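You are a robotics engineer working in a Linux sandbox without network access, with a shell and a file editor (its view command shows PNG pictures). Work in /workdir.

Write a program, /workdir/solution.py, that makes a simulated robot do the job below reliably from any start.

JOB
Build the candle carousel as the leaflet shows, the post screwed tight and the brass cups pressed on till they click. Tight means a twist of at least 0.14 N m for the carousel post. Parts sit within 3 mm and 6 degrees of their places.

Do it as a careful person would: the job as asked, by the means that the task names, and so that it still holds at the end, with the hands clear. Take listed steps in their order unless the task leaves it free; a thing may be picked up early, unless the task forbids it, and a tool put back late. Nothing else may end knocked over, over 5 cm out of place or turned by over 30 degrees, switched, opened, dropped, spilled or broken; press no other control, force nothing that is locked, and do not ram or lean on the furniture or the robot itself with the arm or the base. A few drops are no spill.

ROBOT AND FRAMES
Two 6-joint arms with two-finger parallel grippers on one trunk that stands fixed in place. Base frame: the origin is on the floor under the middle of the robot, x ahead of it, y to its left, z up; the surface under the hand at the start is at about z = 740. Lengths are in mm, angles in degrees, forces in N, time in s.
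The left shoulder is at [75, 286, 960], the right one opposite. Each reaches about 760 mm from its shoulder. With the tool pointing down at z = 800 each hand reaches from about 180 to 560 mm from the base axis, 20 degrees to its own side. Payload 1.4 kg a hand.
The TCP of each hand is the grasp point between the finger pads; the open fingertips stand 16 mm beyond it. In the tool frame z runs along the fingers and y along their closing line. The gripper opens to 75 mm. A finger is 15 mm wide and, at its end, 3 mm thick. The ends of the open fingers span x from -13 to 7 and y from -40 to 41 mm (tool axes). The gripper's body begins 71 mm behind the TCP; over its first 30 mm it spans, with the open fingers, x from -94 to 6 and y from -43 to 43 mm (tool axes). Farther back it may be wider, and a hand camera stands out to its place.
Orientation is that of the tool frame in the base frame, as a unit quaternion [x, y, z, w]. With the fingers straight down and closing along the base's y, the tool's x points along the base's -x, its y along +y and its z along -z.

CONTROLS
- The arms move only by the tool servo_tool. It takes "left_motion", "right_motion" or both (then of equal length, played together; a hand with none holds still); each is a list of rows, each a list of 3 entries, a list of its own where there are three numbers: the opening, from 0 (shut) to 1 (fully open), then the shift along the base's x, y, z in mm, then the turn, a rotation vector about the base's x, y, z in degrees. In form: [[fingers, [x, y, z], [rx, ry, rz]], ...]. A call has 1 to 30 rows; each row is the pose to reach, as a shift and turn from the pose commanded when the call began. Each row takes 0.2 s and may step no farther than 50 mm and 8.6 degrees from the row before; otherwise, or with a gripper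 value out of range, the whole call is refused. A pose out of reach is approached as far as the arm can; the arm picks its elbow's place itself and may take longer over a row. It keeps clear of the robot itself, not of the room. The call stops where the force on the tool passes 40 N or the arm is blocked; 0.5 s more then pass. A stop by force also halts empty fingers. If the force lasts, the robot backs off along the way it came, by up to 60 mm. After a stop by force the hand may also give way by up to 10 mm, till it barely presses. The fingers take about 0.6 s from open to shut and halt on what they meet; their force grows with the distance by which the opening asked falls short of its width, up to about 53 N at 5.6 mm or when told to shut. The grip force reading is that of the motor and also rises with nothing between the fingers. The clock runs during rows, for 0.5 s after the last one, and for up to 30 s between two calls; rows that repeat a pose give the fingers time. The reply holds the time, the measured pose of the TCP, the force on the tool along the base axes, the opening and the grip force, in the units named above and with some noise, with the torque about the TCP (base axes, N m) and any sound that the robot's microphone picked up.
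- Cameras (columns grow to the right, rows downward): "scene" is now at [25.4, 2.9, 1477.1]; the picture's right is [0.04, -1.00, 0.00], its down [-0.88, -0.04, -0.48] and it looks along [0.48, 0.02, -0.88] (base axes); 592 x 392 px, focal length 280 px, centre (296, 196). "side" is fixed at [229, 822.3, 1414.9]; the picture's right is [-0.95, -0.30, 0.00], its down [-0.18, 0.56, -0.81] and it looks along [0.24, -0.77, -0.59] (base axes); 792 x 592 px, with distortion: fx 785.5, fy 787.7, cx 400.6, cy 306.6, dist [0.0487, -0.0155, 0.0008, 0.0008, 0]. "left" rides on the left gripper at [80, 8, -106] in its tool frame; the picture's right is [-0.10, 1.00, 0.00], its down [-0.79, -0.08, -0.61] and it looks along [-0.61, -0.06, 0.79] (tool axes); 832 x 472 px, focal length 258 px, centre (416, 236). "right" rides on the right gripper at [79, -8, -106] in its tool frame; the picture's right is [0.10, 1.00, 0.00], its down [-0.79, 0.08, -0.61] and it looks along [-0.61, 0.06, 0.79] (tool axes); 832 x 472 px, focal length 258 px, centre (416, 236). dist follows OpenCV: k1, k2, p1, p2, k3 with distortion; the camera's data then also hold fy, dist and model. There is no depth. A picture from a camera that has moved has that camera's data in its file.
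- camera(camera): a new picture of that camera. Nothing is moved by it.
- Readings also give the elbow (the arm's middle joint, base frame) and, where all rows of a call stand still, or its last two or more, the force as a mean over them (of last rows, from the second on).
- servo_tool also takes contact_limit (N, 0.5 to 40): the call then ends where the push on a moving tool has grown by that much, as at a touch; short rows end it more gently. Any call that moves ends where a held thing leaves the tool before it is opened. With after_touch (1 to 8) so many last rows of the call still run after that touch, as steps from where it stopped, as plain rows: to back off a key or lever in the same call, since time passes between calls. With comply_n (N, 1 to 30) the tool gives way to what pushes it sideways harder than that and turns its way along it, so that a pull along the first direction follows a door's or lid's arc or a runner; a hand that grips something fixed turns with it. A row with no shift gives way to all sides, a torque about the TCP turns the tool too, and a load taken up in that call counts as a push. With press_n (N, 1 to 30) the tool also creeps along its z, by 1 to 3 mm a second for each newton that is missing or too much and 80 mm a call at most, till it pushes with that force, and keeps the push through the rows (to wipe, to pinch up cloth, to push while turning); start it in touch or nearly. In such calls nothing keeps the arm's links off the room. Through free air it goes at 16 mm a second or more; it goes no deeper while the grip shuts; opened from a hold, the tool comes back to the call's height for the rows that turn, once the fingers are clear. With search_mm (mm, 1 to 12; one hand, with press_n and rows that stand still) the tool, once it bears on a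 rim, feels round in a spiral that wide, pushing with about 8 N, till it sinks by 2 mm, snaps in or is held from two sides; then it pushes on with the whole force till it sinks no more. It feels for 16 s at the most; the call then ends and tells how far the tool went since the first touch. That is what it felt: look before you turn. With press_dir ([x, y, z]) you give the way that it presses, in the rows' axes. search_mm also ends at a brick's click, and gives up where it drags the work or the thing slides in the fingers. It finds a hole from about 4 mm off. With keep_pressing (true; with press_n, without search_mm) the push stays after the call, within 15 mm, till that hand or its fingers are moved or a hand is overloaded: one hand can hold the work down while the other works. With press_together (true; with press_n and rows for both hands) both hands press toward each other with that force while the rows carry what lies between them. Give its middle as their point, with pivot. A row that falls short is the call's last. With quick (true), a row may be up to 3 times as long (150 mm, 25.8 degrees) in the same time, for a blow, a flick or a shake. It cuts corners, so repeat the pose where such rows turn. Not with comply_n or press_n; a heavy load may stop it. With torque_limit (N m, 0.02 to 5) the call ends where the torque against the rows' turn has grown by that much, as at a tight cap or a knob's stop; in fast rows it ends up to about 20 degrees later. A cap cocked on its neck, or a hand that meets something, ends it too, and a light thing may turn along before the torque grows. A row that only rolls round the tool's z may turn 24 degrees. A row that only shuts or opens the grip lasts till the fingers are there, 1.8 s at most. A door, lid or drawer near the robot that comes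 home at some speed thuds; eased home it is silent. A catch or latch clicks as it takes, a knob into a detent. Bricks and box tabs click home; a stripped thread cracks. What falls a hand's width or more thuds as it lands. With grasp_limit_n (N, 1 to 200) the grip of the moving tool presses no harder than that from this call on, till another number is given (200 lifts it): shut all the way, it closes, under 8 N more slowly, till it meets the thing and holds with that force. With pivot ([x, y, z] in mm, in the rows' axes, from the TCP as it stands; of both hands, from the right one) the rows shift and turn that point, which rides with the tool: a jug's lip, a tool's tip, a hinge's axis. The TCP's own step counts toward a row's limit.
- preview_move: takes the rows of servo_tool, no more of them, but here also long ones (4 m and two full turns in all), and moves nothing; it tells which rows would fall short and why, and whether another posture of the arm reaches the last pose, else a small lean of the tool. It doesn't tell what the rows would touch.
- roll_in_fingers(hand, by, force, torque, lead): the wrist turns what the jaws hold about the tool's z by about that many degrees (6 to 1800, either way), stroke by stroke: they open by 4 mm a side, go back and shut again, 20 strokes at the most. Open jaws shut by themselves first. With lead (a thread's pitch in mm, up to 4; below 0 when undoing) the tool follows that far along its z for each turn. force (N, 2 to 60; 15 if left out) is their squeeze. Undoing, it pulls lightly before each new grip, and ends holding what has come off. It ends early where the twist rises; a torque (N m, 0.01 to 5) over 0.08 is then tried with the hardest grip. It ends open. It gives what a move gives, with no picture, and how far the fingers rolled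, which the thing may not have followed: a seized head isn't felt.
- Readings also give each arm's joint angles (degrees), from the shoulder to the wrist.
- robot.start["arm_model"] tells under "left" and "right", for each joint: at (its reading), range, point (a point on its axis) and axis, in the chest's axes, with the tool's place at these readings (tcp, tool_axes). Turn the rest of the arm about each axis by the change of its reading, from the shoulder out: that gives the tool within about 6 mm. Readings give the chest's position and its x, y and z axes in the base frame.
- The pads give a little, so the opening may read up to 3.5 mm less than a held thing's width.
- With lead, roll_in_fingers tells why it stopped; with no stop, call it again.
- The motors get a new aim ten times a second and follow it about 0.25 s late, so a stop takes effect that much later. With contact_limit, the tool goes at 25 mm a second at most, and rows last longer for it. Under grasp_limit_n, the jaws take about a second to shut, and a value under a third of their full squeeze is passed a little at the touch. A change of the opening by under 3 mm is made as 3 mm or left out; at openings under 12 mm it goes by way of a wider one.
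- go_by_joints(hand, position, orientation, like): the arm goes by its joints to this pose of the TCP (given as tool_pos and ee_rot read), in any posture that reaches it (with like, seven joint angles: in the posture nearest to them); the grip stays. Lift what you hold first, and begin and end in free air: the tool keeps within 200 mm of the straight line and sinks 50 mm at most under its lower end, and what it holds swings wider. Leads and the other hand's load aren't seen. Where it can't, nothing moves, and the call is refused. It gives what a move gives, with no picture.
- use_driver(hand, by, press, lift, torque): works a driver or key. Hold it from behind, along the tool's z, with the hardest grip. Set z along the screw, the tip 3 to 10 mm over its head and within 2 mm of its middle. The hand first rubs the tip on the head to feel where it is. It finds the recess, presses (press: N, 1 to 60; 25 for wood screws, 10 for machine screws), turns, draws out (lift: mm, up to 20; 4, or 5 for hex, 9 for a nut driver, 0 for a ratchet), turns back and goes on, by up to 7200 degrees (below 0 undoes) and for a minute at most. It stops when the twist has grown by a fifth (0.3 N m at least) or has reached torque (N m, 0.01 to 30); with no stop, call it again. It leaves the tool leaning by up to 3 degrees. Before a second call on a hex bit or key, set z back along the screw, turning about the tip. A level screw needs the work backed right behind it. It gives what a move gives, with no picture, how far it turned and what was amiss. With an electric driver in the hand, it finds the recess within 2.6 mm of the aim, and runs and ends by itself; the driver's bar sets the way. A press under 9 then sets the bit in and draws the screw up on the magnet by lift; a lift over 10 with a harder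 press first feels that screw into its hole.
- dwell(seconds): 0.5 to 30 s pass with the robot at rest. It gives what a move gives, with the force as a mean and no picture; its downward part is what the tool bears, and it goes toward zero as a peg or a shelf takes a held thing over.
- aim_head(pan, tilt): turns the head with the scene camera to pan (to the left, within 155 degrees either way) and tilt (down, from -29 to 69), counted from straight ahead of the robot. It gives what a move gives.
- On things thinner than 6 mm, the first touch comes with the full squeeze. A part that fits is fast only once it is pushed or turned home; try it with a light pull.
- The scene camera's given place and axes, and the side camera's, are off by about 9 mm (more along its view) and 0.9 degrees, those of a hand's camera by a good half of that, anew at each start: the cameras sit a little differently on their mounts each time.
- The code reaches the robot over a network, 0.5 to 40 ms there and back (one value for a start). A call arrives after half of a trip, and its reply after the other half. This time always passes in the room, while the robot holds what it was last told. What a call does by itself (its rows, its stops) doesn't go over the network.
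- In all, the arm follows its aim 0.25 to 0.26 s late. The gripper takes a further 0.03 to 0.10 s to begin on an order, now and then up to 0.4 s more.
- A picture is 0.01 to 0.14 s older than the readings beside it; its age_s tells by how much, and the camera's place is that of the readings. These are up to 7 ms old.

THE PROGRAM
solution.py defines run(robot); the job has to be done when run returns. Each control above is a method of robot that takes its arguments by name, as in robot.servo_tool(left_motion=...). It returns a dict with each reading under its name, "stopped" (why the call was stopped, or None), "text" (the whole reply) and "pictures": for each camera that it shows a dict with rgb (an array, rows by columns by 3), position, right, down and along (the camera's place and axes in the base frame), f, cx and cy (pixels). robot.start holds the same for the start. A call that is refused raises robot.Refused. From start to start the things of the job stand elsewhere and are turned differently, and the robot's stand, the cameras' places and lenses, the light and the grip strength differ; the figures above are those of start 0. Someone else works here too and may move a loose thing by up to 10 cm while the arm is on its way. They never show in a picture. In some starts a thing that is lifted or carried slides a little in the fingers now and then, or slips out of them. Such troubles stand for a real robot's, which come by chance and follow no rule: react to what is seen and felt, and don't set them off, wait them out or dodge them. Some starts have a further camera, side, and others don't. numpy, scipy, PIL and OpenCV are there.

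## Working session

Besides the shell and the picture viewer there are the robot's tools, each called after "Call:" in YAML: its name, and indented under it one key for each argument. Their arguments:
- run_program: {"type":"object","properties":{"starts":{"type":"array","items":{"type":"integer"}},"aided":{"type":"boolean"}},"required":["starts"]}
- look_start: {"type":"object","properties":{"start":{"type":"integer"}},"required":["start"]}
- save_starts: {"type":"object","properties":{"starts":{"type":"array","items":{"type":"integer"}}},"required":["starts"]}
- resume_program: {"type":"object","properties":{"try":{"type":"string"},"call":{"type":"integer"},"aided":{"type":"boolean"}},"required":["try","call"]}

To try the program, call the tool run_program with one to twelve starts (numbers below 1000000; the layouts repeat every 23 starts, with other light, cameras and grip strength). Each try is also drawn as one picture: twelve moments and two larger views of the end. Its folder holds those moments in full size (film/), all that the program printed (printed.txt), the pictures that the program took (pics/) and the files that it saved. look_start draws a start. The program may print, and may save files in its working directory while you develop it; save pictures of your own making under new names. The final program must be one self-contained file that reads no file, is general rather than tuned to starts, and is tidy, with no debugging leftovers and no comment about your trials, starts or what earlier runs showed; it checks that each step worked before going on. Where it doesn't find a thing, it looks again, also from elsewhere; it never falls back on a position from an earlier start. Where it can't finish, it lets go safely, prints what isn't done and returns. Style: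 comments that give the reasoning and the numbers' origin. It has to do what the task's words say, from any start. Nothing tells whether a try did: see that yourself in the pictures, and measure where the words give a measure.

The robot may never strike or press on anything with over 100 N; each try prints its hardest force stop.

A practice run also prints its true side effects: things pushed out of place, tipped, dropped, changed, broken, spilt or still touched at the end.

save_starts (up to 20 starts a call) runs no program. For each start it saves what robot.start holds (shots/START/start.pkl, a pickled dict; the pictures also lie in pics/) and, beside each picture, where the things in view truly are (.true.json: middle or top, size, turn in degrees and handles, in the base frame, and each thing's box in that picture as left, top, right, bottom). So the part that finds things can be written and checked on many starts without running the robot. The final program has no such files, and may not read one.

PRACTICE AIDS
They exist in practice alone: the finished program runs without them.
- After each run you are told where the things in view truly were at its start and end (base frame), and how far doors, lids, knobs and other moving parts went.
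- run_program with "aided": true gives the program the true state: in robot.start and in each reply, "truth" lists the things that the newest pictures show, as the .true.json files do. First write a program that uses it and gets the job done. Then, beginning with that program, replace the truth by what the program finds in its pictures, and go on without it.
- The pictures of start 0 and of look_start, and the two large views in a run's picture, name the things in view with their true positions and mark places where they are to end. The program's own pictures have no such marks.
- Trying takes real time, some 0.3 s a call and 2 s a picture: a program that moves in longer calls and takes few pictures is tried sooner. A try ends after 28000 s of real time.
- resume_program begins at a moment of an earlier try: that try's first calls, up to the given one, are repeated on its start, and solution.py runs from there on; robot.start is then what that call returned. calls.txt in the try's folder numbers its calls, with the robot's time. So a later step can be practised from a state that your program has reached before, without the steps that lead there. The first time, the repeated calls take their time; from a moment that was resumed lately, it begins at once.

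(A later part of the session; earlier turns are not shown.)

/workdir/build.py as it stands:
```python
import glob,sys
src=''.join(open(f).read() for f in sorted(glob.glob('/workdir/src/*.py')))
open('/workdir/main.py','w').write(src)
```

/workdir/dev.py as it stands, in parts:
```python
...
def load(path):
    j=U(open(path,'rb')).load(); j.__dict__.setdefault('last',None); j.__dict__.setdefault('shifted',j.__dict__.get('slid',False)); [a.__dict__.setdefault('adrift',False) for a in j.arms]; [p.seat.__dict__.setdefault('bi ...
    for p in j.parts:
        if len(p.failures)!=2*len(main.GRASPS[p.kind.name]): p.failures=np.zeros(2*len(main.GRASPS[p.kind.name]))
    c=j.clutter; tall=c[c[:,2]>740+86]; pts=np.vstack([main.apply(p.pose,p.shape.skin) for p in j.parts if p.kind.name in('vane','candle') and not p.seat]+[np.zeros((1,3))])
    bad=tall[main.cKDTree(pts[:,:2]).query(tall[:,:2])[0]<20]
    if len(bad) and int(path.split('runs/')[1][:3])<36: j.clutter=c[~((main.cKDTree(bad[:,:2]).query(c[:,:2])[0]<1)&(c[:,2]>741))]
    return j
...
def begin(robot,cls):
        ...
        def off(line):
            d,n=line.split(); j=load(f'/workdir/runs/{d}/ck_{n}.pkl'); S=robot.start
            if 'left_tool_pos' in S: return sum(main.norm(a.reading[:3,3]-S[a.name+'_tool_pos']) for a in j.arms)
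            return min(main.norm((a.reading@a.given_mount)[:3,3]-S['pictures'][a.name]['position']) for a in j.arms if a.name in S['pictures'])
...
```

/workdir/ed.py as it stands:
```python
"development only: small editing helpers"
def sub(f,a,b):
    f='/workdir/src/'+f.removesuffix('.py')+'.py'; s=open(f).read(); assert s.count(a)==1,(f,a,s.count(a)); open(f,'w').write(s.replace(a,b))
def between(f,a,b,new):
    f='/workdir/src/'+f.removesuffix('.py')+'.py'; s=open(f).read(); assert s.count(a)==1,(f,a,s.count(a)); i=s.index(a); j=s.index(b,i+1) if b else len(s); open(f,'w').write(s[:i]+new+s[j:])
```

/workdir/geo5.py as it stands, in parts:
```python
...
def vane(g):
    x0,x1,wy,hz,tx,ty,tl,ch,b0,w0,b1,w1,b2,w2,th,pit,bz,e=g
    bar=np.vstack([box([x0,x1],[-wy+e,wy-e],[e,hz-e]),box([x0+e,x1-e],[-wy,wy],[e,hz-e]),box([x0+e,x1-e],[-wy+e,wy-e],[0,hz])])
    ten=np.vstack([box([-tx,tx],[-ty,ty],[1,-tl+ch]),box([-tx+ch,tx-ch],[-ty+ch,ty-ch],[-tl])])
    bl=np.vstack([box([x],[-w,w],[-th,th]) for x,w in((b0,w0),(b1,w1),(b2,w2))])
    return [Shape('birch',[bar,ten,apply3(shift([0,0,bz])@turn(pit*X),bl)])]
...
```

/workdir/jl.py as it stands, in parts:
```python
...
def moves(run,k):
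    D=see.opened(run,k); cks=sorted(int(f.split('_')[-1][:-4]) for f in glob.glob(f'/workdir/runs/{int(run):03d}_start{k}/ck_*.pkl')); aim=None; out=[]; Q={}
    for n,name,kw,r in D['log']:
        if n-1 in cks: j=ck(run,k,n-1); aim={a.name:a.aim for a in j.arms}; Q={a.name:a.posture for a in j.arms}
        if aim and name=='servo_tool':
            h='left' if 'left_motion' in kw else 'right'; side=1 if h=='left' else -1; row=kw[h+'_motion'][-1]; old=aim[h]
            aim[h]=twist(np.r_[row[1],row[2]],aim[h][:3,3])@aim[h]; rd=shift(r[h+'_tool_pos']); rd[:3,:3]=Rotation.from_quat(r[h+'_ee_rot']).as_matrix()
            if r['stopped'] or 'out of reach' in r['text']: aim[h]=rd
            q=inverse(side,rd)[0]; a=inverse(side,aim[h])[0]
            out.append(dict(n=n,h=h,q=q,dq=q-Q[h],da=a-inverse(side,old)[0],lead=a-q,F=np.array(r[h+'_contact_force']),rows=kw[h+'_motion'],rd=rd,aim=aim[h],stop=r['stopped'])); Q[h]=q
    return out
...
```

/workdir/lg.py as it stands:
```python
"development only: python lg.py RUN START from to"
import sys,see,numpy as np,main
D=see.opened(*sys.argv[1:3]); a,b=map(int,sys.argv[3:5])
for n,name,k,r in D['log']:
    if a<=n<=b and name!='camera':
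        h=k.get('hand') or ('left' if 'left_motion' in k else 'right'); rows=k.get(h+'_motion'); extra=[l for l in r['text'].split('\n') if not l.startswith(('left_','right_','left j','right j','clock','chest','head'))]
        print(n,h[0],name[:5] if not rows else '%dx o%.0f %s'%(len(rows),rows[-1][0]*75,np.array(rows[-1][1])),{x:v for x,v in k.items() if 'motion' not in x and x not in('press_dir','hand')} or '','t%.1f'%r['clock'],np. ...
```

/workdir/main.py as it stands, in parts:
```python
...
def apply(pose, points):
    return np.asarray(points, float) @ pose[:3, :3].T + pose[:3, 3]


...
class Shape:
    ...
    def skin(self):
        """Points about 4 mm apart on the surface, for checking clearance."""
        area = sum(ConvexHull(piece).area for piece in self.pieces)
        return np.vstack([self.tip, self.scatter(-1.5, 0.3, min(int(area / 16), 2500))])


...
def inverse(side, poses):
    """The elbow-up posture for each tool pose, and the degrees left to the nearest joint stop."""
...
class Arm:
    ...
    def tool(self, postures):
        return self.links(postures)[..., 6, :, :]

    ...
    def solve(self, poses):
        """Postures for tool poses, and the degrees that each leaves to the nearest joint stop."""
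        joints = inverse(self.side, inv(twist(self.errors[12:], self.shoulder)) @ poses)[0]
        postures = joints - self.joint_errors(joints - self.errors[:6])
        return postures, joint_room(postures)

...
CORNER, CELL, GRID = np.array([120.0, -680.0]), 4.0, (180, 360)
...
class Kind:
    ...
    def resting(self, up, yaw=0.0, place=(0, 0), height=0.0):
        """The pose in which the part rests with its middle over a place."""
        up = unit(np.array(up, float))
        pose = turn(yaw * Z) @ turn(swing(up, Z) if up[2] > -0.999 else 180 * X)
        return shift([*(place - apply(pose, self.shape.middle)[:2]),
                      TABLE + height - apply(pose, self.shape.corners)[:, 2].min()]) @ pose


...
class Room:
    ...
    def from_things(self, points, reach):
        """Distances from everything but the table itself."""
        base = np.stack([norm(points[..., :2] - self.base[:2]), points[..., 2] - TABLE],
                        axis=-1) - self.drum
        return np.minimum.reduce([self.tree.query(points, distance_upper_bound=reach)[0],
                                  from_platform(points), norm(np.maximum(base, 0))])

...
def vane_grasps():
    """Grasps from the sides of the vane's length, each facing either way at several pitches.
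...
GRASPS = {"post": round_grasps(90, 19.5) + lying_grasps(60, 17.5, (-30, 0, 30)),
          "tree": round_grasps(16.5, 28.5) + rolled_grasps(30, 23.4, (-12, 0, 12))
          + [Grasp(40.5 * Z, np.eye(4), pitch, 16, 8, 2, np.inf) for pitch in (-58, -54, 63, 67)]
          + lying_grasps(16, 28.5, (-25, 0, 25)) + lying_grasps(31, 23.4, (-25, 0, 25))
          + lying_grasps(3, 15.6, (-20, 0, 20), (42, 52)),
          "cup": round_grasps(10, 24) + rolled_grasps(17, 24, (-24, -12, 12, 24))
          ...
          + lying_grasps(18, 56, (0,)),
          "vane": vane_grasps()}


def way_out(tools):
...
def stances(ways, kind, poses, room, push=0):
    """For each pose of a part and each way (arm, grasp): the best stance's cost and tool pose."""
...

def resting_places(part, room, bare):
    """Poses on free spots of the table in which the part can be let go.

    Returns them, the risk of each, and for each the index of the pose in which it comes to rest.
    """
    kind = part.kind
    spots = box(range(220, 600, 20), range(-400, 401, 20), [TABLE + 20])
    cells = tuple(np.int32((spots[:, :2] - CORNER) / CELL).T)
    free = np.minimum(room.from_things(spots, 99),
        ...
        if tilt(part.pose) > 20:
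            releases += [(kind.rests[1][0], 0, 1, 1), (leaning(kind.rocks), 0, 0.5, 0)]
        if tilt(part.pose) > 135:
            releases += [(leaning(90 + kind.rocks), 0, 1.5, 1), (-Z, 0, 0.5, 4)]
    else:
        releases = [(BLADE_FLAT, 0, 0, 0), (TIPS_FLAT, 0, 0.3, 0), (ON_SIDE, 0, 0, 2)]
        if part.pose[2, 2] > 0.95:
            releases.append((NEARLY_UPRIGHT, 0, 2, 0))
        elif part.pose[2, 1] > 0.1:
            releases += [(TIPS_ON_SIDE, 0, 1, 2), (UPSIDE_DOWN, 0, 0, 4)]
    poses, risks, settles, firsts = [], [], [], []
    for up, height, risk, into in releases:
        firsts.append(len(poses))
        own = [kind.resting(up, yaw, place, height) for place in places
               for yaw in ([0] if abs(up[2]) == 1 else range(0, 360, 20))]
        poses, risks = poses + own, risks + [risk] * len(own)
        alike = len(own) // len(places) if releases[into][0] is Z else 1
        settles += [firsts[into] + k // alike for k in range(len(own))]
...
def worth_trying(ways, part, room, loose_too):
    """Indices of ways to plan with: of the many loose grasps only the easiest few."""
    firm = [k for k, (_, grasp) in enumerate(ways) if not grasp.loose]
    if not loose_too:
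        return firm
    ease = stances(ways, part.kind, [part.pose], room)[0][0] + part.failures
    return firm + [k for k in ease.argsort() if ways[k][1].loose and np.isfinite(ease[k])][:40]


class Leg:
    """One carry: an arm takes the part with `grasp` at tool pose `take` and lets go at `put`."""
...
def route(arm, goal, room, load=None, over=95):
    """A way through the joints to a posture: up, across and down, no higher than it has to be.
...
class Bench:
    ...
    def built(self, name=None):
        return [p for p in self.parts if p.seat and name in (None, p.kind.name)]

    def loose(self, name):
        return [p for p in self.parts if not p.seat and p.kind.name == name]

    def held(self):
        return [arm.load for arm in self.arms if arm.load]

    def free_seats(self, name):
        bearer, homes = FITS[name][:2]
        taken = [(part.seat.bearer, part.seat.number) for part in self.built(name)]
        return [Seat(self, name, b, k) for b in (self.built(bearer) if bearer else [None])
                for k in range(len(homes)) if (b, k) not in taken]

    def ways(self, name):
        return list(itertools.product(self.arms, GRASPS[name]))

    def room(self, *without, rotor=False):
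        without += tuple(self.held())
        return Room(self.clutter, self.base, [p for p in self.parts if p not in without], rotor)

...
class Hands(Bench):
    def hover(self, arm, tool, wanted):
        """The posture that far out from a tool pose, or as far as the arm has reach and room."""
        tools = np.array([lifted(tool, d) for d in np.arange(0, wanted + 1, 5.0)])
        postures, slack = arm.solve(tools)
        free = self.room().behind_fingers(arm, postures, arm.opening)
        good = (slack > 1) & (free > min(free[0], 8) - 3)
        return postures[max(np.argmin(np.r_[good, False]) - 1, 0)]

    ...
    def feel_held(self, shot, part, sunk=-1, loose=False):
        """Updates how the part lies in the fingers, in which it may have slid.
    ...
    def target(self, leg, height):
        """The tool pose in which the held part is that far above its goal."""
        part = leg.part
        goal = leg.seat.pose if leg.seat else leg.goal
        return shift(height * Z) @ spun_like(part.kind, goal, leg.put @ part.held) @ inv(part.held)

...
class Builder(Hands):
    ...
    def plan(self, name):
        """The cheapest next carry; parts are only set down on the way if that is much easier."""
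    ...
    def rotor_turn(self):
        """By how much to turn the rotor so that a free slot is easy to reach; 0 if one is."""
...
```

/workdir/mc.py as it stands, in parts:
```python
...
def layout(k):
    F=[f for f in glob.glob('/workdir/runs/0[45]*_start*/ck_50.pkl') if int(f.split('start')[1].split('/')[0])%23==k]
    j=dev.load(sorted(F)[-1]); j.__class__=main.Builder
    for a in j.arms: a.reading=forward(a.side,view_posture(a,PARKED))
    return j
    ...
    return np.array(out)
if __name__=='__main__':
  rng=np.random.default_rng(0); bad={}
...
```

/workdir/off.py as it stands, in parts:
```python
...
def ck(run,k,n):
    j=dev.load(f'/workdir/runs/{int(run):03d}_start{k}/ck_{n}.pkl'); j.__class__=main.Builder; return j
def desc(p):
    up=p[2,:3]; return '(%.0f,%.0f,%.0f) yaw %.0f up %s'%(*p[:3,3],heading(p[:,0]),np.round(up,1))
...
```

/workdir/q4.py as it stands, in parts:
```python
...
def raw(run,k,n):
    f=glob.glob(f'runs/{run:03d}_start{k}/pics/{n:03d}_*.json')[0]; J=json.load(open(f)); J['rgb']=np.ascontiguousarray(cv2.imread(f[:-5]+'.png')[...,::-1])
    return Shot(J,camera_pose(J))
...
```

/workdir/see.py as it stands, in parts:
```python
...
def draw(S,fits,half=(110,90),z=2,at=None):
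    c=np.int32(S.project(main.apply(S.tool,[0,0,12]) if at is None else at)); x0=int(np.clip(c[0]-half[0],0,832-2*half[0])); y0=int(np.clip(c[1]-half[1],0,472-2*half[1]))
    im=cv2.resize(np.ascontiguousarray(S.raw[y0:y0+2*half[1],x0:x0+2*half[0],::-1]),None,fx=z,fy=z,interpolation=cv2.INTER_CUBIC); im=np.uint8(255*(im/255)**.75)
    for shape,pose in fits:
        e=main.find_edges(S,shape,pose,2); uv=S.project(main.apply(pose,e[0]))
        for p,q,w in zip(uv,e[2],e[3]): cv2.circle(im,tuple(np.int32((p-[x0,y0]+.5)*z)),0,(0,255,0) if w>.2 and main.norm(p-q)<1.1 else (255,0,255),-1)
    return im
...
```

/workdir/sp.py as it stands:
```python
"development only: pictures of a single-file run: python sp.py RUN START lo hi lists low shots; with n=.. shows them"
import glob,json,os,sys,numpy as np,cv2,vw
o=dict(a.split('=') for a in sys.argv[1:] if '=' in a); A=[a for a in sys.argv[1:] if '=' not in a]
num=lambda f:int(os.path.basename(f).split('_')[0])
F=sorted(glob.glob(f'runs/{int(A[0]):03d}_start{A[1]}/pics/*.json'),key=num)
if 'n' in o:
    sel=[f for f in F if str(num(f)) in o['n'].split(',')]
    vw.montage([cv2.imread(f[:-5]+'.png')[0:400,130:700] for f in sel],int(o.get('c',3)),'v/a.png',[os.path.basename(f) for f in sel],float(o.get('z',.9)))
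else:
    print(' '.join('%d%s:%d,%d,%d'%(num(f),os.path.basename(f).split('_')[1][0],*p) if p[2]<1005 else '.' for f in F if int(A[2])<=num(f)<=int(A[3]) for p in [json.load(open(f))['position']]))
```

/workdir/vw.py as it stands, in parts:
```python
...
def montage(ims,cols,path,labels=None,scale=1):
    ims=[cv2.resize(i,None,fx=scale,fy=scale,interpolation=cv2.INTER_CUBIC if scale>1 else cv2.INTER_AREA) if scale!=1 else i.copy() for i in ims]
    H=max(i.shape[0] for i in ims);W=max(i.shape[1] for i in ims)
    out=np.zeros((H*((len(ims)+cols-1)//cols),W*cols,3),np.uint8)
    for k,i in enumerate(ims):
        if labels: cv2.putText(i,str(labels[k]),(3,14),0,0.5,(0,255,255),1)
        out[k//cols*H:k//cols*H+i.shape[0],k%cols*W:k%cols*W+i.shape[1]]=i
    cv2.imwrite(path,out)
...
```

View /workdir/v/a.png

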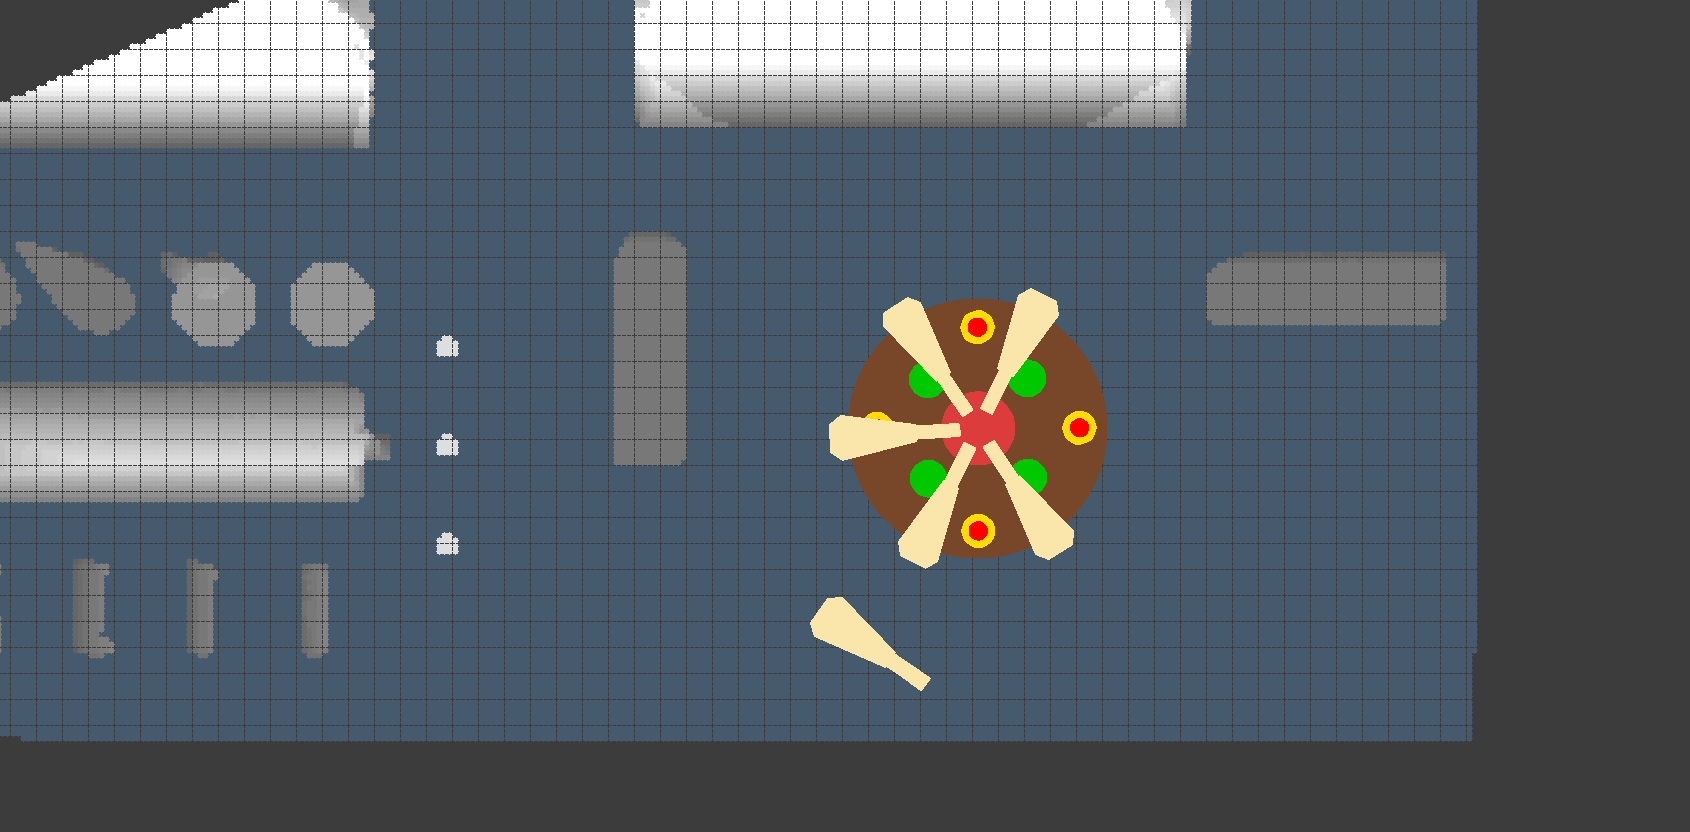

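```bash
cd /workdir; export OMP_NUM_THREADS=1 OPENBLAS_NUM_THREADS=1; python - <<'EOF'
from ed import *
sub('h_plan','''    firm = [k for k, (_, grasp) in enumerate(ways) if not grasp.loose]
    if not loose_too:
        return firm
    ease = stances(ways, part.kind, [part.pose], room)[0][0] + part.failures
    return firm + [k for k in ease.argsort() if ways[k][1].loose and np.isfinite(ease[k])][:40]
''','''    always = [k for k, (_, grasp) in enumerate(ways)
              if not grasp.loose or grasp in ROLLING_OVER and on_its_back(part)]
    if not loose_too:
        return always
    ease = stances(ways, part.kind, [part.pose], room)[0][0] + part.failures
    return always + [k for k in ease.argsort() if k not in always and np.isfinite(ease[k])][:40]
''')
sub('h_plan','''    """Indices of ways to plan with: of the many loose grasps only the easiest few."""''','''    """Indices of ways to plan with: of the many loose grasps only the easiest few, and those that
    a later carry may need to turn the part over."""''')
sub('h_plan','''        elif part.pose[2, 1] > 0.1:
''','''        elif on_its_back(part):
''')
sub('h_plan','''def resting_places(part, room, bare):''','''def on_its_back(vane):
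    return vane.pose[2, 1] > 0.1


def resting_places(part, room, bare):''')
sub('h_plan','''          "vane": vane_grasps()}
''','''          "vane": vane_grasps()}
ROLLING_OVER = GRASPS["vane"][-10:]
''')
EOF
python build.py; cat > q10.py <<'EOF'
"chains for fallen parts"
from mc import *
import glob
rng=np.random.default_rng(int(sys.argv[1]))
def late(k):
    d=sorted(f for f in glob.glob('/workdir/runs/0[45]*_start*/') if int(f.split('start')[1][:-1])%23==k and glob.glob(f+'ck_50.pkl'))[-1]
    for n in sorted((int(f.split('_')[-1][:-4]) for f in glob.glob(d+'ck_*.pkl')),reverse=True):
        j=dev.load(d+f'ck_{n}.pkl'); j.__class__=main.Builder
        if len(j.loose('vane'))==1 and len(j.built('vane'))==5 and not j.held() and j.rotor_turn()==0: return j
def place(j,p,up):
    K=p.kind; room=j.room(p)
    while 1:
        pose=K.resting(up,rng.uniform(0,360),(rng.uniform(230,560),rng.uniform(-420,350))); pts=apply(pose,K.shape.skin); cells=np.clip(np.int32((pts[:,:2]-CORNER)/CELL),0,np.subtract(GRID,1))
        if room.from_things(pts,40).min()>25 and j.bare[cells[:,0],cells[:,1]].all(): return pose
def chain(j,p):
    out=[]
    for _ in range(7):
        t=time.time(); L=Leg(j,p,j.free_seats(p.kind.name),True); out.append('%s%d:%.0f(%.0fs)'%(L.arm.name[0],L.choice%len(GRASPS[p.kind.name]),L.cost,time.time()-t))
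        if L.seat or not np.isfinite(L.cost): break
        p.pose=L.rest
    return ' '.join(out)+(' OK' if L.seat and np.isfinite(L.cost) else ' FAIL')
if __name__=='__main__':
  for k in map(int,sys.argv[2:]):
    j=late(k)
    if not j: print(k,'no checkpoint'); continue
    v=j.loose('vane')[0]
    for r in (3,4,5):
        v.pose=place(j,v,v.kind.rests[r][0]); d=desc(v.pose); print(k,r,d,chain(j,v),flush=True)
EOF
(python q10.py 1 13 4 > o1.txt 2>&1 &) ; python q10.py 2 9 20 > o2.txt 2>&1; sleep 20; cat o1.txt o2.txt
```

```text
13 3 (317,-123,753) yaw 163 up [ 0.   0.2 -1. ] l699:23(11s) r796:15(14s) r15:6(7s) r2:3(12s) OK
13 4 (307,114,753) yaw 79 up [-0.   0.7 -0.8] r738:22(15s) r796:14(12s) r15:6(9s) r2:3(13s) OK
13 5 (312,57,746) yaw 178 up [0.1 1.  0. ] l0:inf(12s) FAIL
4 3 (353,251,753) yaw -147 up [ 0.   0.2 -1. ] r35:20(17s) r796:15(17s) r15:7(12s) l2:4(13s) OK
4 4 (280,240,753) yaw -71 up [-0.   0.7 -0.8] l27:21(16s) r796:15(14s) r15:7(10s) l2:4(9s) OK
9 3 (331,163,753) yaw 94 up [ 0.   0.2 -1. ] l33:21(14s) r793:17(15s) r15:7(11s) l4:5(11s) OK
9 4 (235,-251,753) yaw 74 up [-0.   0.7 -0.8] r778:28(9s) r796:16(11s) r15:8(8s) l4:5(9s) OK
9 5 (321,-187,746) yaw 133 up [0.1 1.  0. ] l0:inf(9s) FAIL
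20 3 (281,-298,753) yaw -110 up [ 0.   0.2 -1. ] r796:16(17s) l17:8(10s) r3:3(11s) OK
20 4 (512,60,753) yaw 79 up [-0.   0.7 -0.8] l763:26(12s) r796:16(12s) l17:8(10s) r3:3(13s) OK
20 5 (562,29,746) yaw 150 up [0.1 1.  0. ] l0:inf(12s) FAIL
```

```bash
cd /workdir; export OMP_NUM_THREADS=1 OPENBLAS_NUM_THREADS=1; cat > q11.py <<'EOF'
"chains for fallen round parts"
from q10 import *
def stage(k,name):
    d=sorted(f for f in glob.glob('/workdir/runs/0[45]*_start*/') if int(f.split('start')[1][:-1])%23==k and glob.glob(f+'ck_50.pkl'))[-1]
    for n in sorted((int(f.split('_')[-1][:-4]) for f in glob.glob(d+'ck_*.pkl'))):
        j=dev.load(d+f'ck_{n}.pkl'); j.__class__=main.Builder
        if j.due()==name and len(j.loose(name))==1 and not j.held(): return j
for k in map(int,sys.argv[2:]):
    for name,K in KINDS.items():
        if name=='vane': continue
        j=stage(k,name)
        if not j: print(k,name,'none'); continue
        p=j.loose(name)[0]
        for r in range(1,len(K.rests)):
          for _ in range(2):
            p.pose=place(j,p,K.rests[r][0]); d=desc(p.pose); print(k,name,r,d,chain(j,p),flush=True)
EOF
(python q11.py 1 13 4 > o1.txt 2>&1 &) ; timeout 570 python q11.py 2 9 20 > o2.txt 2>&1; cat o1.txt o2.txt
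```

```text
13 post 1 (334,217,755) yaw -107 up [ 1.  0. -0.] r20:6(24s) r4:2(2s) OK
13 post 1 (264,193,755) yaw 33 up [ 1.  0. -0.] r15:11(23s) l10:6(23s) r4:2(2s) OK
13 tree 1 (300,171,757) yaw 103 up [ 1.   0.  -0.2] l31:7(21s) r3:3(4s) OK
13 tree 1 (267,264,757) yaw -111 up [ 1.   0.  -0.2] r31:13(22s) r3:3(3s) OK
13 cup 1 (231,89,753) yaw 99 up [1. 0. 0.] l10:7(16s) r5:2(3s) OK
13 cup 1 (484,-245,753) yaw 88 up [1. 0. 0.] r0:6(18s) r5:2(2s) OK
13 cup 2 (251,216,764) yaw -61 up [ 0.  0. -1.] r19:11(11s) l0:6(18s) r5:2(3s) OK
13 cup 2 (409,-269,764) yaw 123 up [ 0.  0. -1.] r19:11(11s) l0:6(19s) r5:2(3s) OK
13 candle 1 (345,-223,747) yaw -1 up [1. 0. 0.] r71:17(39s) r31:6(43s) r5:2(3s) OK
13 candle 1 (346,183,747) yaw 26 up [1. 0. 0.] r0:12(48s) r5:2(3s) OK
13 hub 1 (267,-145,768) yaw -109 up [1. 0. 0.] l0:6(11s) r4:2(2s) OK
13 hub 1 (309,-192,768) yaw 40 up [1. 0. 0.] r33:16(7s) r21:6(8s) r4:2(2s) OK
13 hub 2 (395,-361,771) yaw -112 up [ 0.  0. -1.] r19:11(6s) l21:6(12s) r4:2(2s) OK
13 hub 2 (300,-318,771) yaw 176 up [ 0.  0. -1.] r16:11(6s) l21:6(10s) r4:2(2s) OK
4 post 1 (352,113,755) yaw -168 up [ 1.  0. -0.] r38:16(19s) r0:6(18s) l5:2(2s) OK
4 post 1 (270,139,755) yaw 89 up [ 1.  0. -0.] l10:6(18s) l4:2(2s) OK
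4 tree 1 (493,-179,757) yaw -103 up [ 1.   0.  -0.2] r34:9(28s) l3:4(5s) OK
9 post 1 (492,132,755) yaw 4 up [ 1.  0. -0.] l14:11(16s) l10:6(17s) l5:2(2s) OK
9 post 1 (231,-229,755) yaw -12 up [ 1.  0. -0.] r11:7(18s) r5:2(2s) OK
9 tree 1 (351,-168,757) yaw 38 up [ 1.   0.  -0.2] r12:15(19s) r34:10(20s) l3:5(4s) OK
9 tree 1 (291,-289,757) yaw -70 up [ 1.   0.  -0.2] r34:10(20s) l3:5(3s) OK
9 cup 1 (271,-256,753) yaw -156 up [1. 0. 0.] r11:11(20s) l0:6(20s) l5:2(3s) OK
9 cup 1 (378,-298,753) yaw -96 up [1. 0. 0.] r10:8(19s) l5:2(3s) OK
9 cup 2 (248,-123,764) yaw 51 up [ 0.  0. -1.] r16:12(12s) l0:6(17s) l5:2(4s) OK
9 cup 2 (396,-370,764) yaw 25 up [ 0.  0. -1.] r19:11(11s) l0:6(21s) l5:2(3s) OK
9 candle 1 (250,-98,747) yaw 145 up [1. 0. 0.] r31:6(46s) l5:2(3s) OK
9 candle 1 (259,-124,747) yaw -102 up [1. 0. 0.] r32:8(52s) l5:2(3s) OK
9 hub 1 (276,-174,768) yaw 164 up [1. 0. 0.] r9:7(9s) r5:2(2s) OK
9 hub 1 (365,317,768) yaw 162 up [1. 0. 0.] l10:7(6s) r5:2(3s) OK
9 hub 2 (557,-199,771) yaw -144 up [ 0.  0. -1.] r19:11(6s) r21:6(10s) l5:2(2s) OK
9 hub 2 (401,-247,771) yaw -93 up [ 0.  0. -1.] r19:11(6s) r21:6(10s) l5:2(2s) OK
20 post 1 (207,175,755) yaw -12 up [ 1.  0. -0.] l11:11(18s) r4:2(2s) OK
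20 post 1 (271,-400,755) yaw 83 up [ 1.  0. -0.] r10:6(17s) r4:2(1s) OK
20 tree 1 (289,179,757) yaw 16 up [ 1.   0.  -0.2] l11:14(21s) r31:9(24s) r3:4(3s) OK
20 tree 1 (532,-305,757) yaw 130 up [ 1.   0.  -0.2] r31:14(26s) r3:4(3s) OK
```

```bash
cd /workdir; pkill -f q11.py; rm proud.txt; echo "056_start105 875" > resume.txt; python lg.py 56 105 356 373 160; cat runs/055_start105/printed.txt; sed -n 1,3p runs/055_start105/calls.txt; grep -n -i "force\|stop" runs/055_start105/calls.txt | head -20
```

```text
357 r 23x o38 [ 346.7 -193.1   29.1]  t590.8 [ 715.5 -295.2  854.4] F [ 0.9 -0.1 -0.5] Mz -0.01 w 38.2 
359 r 2x o38 [  3.4  -2.4 -16. ]  t591.9 [ 717.  -296.5  835.1] F [-5.8  0.8  0. ] Mz -0.01 w 38.2 
360 r 5x o38 [ 14.7 -14.4 -47. ] {'contact_limit': 20} t594.4 [ 733.9 -310.2  790.7] F [-6.4  0.4  1.6] Mz 0.01 w 38.2 
362 r 5x o38 [  5.1  -4.7 -16.8] {'contact_limit': 20} t596.0 [ 739.1 -315.1  774.2] F [-2.   0.6  0.5] Mz -0.03 w 38.2 
363 r 2x o0 [0. 0. 0.] {'grasp_limit_n': 15} t598.0 [ 740.8 -315.1  778.7] F [-2.6  0.3  0. ] Mz -0.03 w 23.5 
364 r 3x o0 [ 0.5 -0.  30. ]  t599.1 [ 733.5 -315.1  787.3] F [ 2.5  0.2 -1.7] Mz 0.01 w 23.5 
366 r 28x o0 [-407.4  460.8   18.8]  t608.2 [329.3 142.7 820.6] F [ 0.2 -0.3  0.4] Mz -0.02 w 23.5 
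368 r 4x o0 [  2.5  -1.2 -30. ]  t609.6 [331.9 141.5 788.4] F [ 0.1 -0.4 -0.5] Mz -0.03 w 23.5 
369 r 6x o0 [  0.3   0.8 -15.2]  t611.3 [333.7 145.4 778.3] F [-1.3 -0.9  3. ] Mz 0.0 w 23.5 
370 r 1x o0 [1.4 2.8 5.3]  t612.1 [335.2 144.9 779.3] F [-0.2  0.4 -0.1] Mz -0.05 w 23.5 
371 r 2x o34 [0. 0. 0.] {'grasp_limit_n': 200} t613.0 [335.1 145.2 779.4] F [ 0.  -0.1 -0.1] Mz 0.01 w 33.6 
372 r 5x o34 [-1.4  1.6 39.6]  t614.5 [334.3 145.6 815.3] F [ 0.3  0.6 -1.3] Mz 0.03 w 33.6 
373 r 14x o38 [ 6.1  0.1 31.1]  t618.5 [339.9 148.6 853.2] F [ 0.6  1.3 -0.7] Mz -0.04 w 37.6 
Trouble: the right arm was stopped on its way: stopped in row 5 (right hand): the force on the tool passed its limit at 40 N (the readings are from after the stop); the commanded pose is now the measured one
Trouble: the right arm was stopped on its way: stopped in row 30 (right hand): the force on the tool passed its limit at 40 N (the readings are from after the stop); the commanded pose is now the measured one
Trouble: a cup is not where it was
The carousel is built.
1 2.2 s servo_tool
2 5.5 s servo_tool
3 5.6 s camera
```

Call:
resume_program:
  try: "056_start105"
  call: 875

```text
start 105: the program ran to its end; ended at 1671 s after 103 calls; force stops 0; side effects: none; picture: runs/057_start105/film.png
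truly, at the start (base frame, mm): carousel base middle [450.0, -105.0, 757.0], turned -90.0 degrees; red taper candle middle [560.0, -305.0, 785.0], turned -90.0 degrees; wax fir tree middle [290.0, -139.0, 768.0], turned 147.0 degrees; red taper candle middle [560.0, -350.0, 785.0], turned -90.0 degrees; wax fir tree middle [652.0, -401.0, 768.0], turned -53.0 degrees; red taper candle middle [560.0, -395.0, 785.0], turned -90.0 degrees; wax fir tree middle [507.0, -335.0, 768.0], turned -90.0 degrees; red taper candle middle [561.0, -440.0, 785.0], turned -90.0 degrees; wax fir tree middle [405.0, -423.0, 768.0], turned 137.0 degrees; rotor hub middle [278.0, -64.0, 755.0], turned -70.0 degrees; rotor vane middle [455.0, 204.0, 764.0], turned 90.0 degrees; rotor vane middle [511.0, 204.0, 764.0], turned 90.0 degrees; rotor vane middle [567.0, 204.0, 764.0], turned 90.0 degrees; rotor vane middle [556.0, 42.0, 750.0], turned 147.0 degrees; rotor vane middle [355.0, 44.0, 750.0], turned -170.0 degrees; rotor vane middle [635.0, 241.0, 750.0], turned 69.0 degrees
truly, at the end (base frame, mm): carousel base middle [450.0, -105.0, 757.0], turned -89.0 degrees; red taper candle middle [528.0, -104.0, 811.0], turned 0.0 degrees; wax fir tree middle [412.0, -144.0, 783.0], turned 32.0 degrees; red taper candle middle [372.0, -106.0, 811.0], turned 3.0 degrees; wax fir tree middle [488.0, -66.0, 783.0], turned 7.0 degrees; red taper candle middle [449.0, -27.0, 811.0], turned 2.0 degrees; wax fir tree middle [489.0, -143.0, 783.0], turned 43.0 degrees; red taper candle middle [451.0, -183.0, 811.0], turned -9.0 degrees; wax fir tree middle [412.0, -67.0, 783.0], turned -115.0 degrees; rotor hub middle [450.0, -105.0, 903.0], turned -25.0 degrees; rotor vane middle [445.0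, -41.0, 918.0], turned 95.0 degrees; rotor vane middle [503.0, -68.0, 918.0], turned 35.0 degrees; rotor vane middle [392.0, -78.0, 918.0], turned 155.0 degrees; rotor vane middle [456.0, -169.0, 918.0], turned -85.0 degrees; rotor vane middle [398.0, -142.0, 918.0], turned -145.0 degrees; rotor vane middle [509.0, -132.0, 918.0], turned -25.0 degrees
resumed 056_start105 875
built [1, 4, 4, 4, 1, 6]
```

```bash
cd /workdir; export OMP_NUM_THREADS=1 OPENBLAS_NUM_THREADS=1; cat runs/057_start105/trace.txt | cut -c1-200; cat q4.py q3.py; python sp.py 55 105 440 640
```

```text
875 vane r 25 >18.6 11s w11.1
890 vane r 796 >14.4 11s w8.4
907 vane r 15 >5.8 8s w11.1
922 vane r 2 =3.1 0s w9.0 -1.7,-1.5,41.2' 0.6,1.9,28.7' [ 0.4,1.4,8.3 -0.1,1.7,7.7' 0.7,1.1,1.9 -0.3,1.4,2.3' ] -0.3,1.4,2.3 0.0,1.2,2.1 0.0,1.5,2.1 0.3,1.1,1.7 P3 4 0.3,1.1,1.7 chk [ 0.4  1.3 -1.7] 0
977 stock [ 450.9 -102.2] po0 tr0 cu0 ca0 hu0 va0 []
from off import *
import json,see,vw
def raw(run,k,n):
    f=glob.glob(f'runs/{run:03d}_start{k}/pics/{n:03d}_*.json')[0]; J=json.load(open(f)); J['rgb']=np.ascontiguousarray(cv2.imread(f[:-5]+'.png')[...,::-1])
    return Shot(J,camera_pose(J))
if __name__=='__main__':
  S=raw(55,101,993)
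  homes=[h@DROOP for h in FITS['vane'][1]]
  G=Group(SLOTTED_HUB,[(VANE.sunk(13,27),h) for h in homes]); G2=Group(SLOTTED_HUB,[(VANE.sunk(13),h) for h in homes])
  P=np.array([shift([440+x,-9+y,885.5+z])@turn(a*Z) for x in range(-24,25,6) for y in range(-24,25,6) for z in (-8,0,8) for a in range(0,60,5)])
  m=cover(S,HUB,P)*3+sum(cover(S,VANE,P@h) for h in homes); best=[]
  for k in np.argsort(-m)[:6]:
    f=Fit([S],G2,P[k],[8,8,8,4,4,6],(12,8,5,3,2,2)); best.append((f.share,f.pose))
  sh,hub=max(best,key=lambda b:b[0]); print(sh,desc(hub))
  hub=Fit([S],G,hub,[2,2,1.5,2,2,5],(5,3,2)).pose
  for h in homes:
    f=Fit([S],VANE.sunk(13),hub@h,[0.5,0.5,4,2,2,2],(6,4,3,2)); g=Fit([S],VANE.sunk(13,27),hub@h,[0.5,0.5,4,2,2,2],(6,4,3,2))
    print('%.0f'%heading((hub@h)[:,0]),gap(f.pose,hub@h),'%.2f/%d'%(f.share,f.count),'| bar',gap(g.pose,hub@h),'%.2f/%d'%(g.share,g.count))
  S.tool=np.eye(4)
  cv2.imwrite('v/a.png',see.draw(S,[(VANE.sunk(13),hub@h) for h in homes]+[(HUB,hub)],(120,90),5,apply(hub,[0,0,30])))
import glob,cv2,vw,sys,numpy as np
sel=[a.split(':') for a in sys.argv[2:]]
ims=[]
for k,n in sel:
    f=glob.glob(f'runs/{int(sys.argv[1]):03d}_start{k}/pics/{int(n):03d}_*.png')[0]
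    im=cv2.imread(f)[0:330,170:660]; ims.append(np.uint8(255*(im/255)**.8))
vw.montage(ims,4,'v/a.png',[':'.join(s) for s in sel],.8)
441r:365,-204,905 444r:629,-395,869 447r:646,-408,804 453r:647,-414,804 . . . . . . . . . . . . . . . . . . . . . . . . . . . . . . 529r:318,-269,770 536r:341,-306,910 . . . . . . . . . . . . . . 572r:392,-277,884 575r:390,-276,821 581r:279,-302,933 589l:250,-179,865 593l:252,-181,797 601l:268,154,934 609r:227,21,916 612r:235,11,854 618r:503,-214,893 620r:500,-215,887 622r:502,-212,873 625r:499,-214,853 637r:497,-217,873 639r:500,-385,950
```

```bash
cd /workdir; export OMP_NUM_THREADS=1 OPENBLAS_NUM_THREADS=1; cat > q12.py <<'EOF'
from q4 import *
j=ck(56,105,356); arm=j.arms[1]; cup=j.loose('cup')[0]
leg=j.plan('cup'); print(leg.choice%len(GRASPS['cup']),desc(cup.pose),desc(leg.take),arm.solve(leg.take),desc(leg.put),desc(leg.goal))
ims=[]
for n in (447,453,455,457,459,529,536):
    try: S=raw(55,105,n)
    except Exception: continue
    S.reading=S.eye@inv(arm.given_mount); S.arm=arm; S.width=38 if n in (447,536) else 23.5; arm.place(S)
    print(n,desc(S.tool),np.round(inverse(-1,S.reading)[0]),'cam',np.round(S.eye[:3,3]))
    if n in (453,529):
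        cup.held=cup.gripped=cup.hung=inv(leg.grasp.pose) if n==453 else cup.held
        j.feel_held(S,cup,loose=n==453); print('  held',gap(cup.held,inv(leg.grasp.pose),apply(leg.grasp.pose,PAD)),desc(S.tool@cup.held))
        if n==453:
            arm.reading=S.reading; arm.load=cup; cup.choice=leg.choice; arm.opening=0; arm.aim=S.reading
            l2=j.plan('cup'); print('  plan',l2.cost,desc(l2.put),desc(l2.goal))
            path=route(arm,j.hover(arm,j.target(l2,0),35),j.room(),apply(cup.held,cup.shape.skin[:150]))
            print(np.round(np.c_[path,arm.tool(path)[:,:3,3]][:40:3]))
            cup.failures[cup.choice]+=3; l2=j.plan('cup'); print('  plan',l2.cost,desc(l2.put),desc(l2.goal))
    ims.append(see.draw(S,[(CUP,S.tool@cup.held)] if n in (453,529) else [],(300,200),1))
vw.montage(ims,2,'v/a.png',[str(i) for i in range(len(ims))])
EOF
python q12.py; sed -n 376,390p runs/055_start105/calls.txt
```

```text
22 (744,-307,740) yaw 1 up [ 0. -0.  1.] (736,-311,764) yaw -109 up [-0.6 -0.4 -0.6] (array([ -4.3,  73.9,  47.7,   9.9,  66.3, -54. ]), np.float64(15.656174479684324)) (392,-277,765) yaw -158 up [-0.6 -0.4 -0.6] (400,-280,740) yaw 0 up [0. 0. 1.]
447 (731,-303,776) yaw -108 up [-0.6 -0.4 -0.6] [ -4.  70.  52.   8.  66. -54.] cam [ 651. -397.  791.]
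453 (731,-308,774) yaw -110 up [-0.6 -0.4 -0.7] [ -4.  72.  47.  13.  65. -55.] cam [ 652. -403.  791.]
  held [-0.2 -0.3  1.  19.6  2.1 -7.4] (743,-308,749) yaw 41 up [ 0.  -0.3  1. ]
  plan 6.310561996183859 (334,133,766) yaw -118 up [-0.7 -0.1 -0.7] (340,140,740) yaw 0 up [0. 0. 1.]
[[  -4.   72.   47.   13.   65.  -55.  731. -308.  774.]
 [  -4.   71.   47.   15.   65.  -55.  731. -308.  789.]
 [  -4.   70.   46.   17.   65.  -55.  731. -308.  804.]
 [  -4.   68.   45.   20.   65.  -55.  731. -308.  819.]
 [  -4.   67.   43.   22.   65.  -55.  731. -308.  834.]
 [  -4.   67.   41.   25.   65.  -55.  731. -308.  849.]
 [  -4.   66.   39.   27.   65.  -55.  731. -308.  861.]
 [  -4.   66.   37.   30.   65.  -55.  731. -308.  871.]
 [  -4.   65.   36.   32.   65.  -55.  728. -308.  886.]
 [  -4.   63.   36.   34.   65.  -55.  724. -308.  903.]
 [  -4.   61.   36.   36.   65.  -55.  719. -307.  920.]
 [  -4.   59.   36.   38.   65.  -55.  713. -307.  937.]
 [  -3.   58.   37.   38.   66.  -54.  710. -297.  942.]
 [  -0.   56.   40.   37.   67.  -51.  705. -267.  943.]]
  plan 6.600272610917237 (294,173,766) yaw -118 up [-0.7 -0.1 -0.7] (300,180,740) yaw 0 up [0. 0. 1.]
459 (252,-386,968) yaw 179 up [ 0.2 -0.  -1. ] [-19.   2. 107.  78.  92. -19.] cam [ 191. -391. 1076.]
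529 (447,-294,796) yaw 175 up [-0.9 -0.1 -0.4] [ 11.  31. 155. -73. 117.   6.] cam [ 329. -269.  763.]
  held [-0.4 -0.1  0.7 19.6  0.1 -7. ] (464,-299,776) yaw -24 up [0.4 0.1 0.9]
536 (454,-294,839) yaw -180 up [-0.3 -0.  -0.9] [  0.  23. 110.  25.  90.  -0.] cam [ 347. -301.  903.]
376 635.5 s servo_tool
377 636.4 s servo_tool
378 637.3 s servo_tool
379 638.2 s servo_tool
380 639.8 s servo_tool
381 641.3 s servo_tool
382 645.1 s servo_tool
383 645.1 s camera
384 646.8 s servo_tool
385 646.8 s camera
386 648.4 s servo_tool
387 648.4 s camera
388 650.2 s servo_tool
389 651.4 s servo_tool
390 651.4 s camera
```

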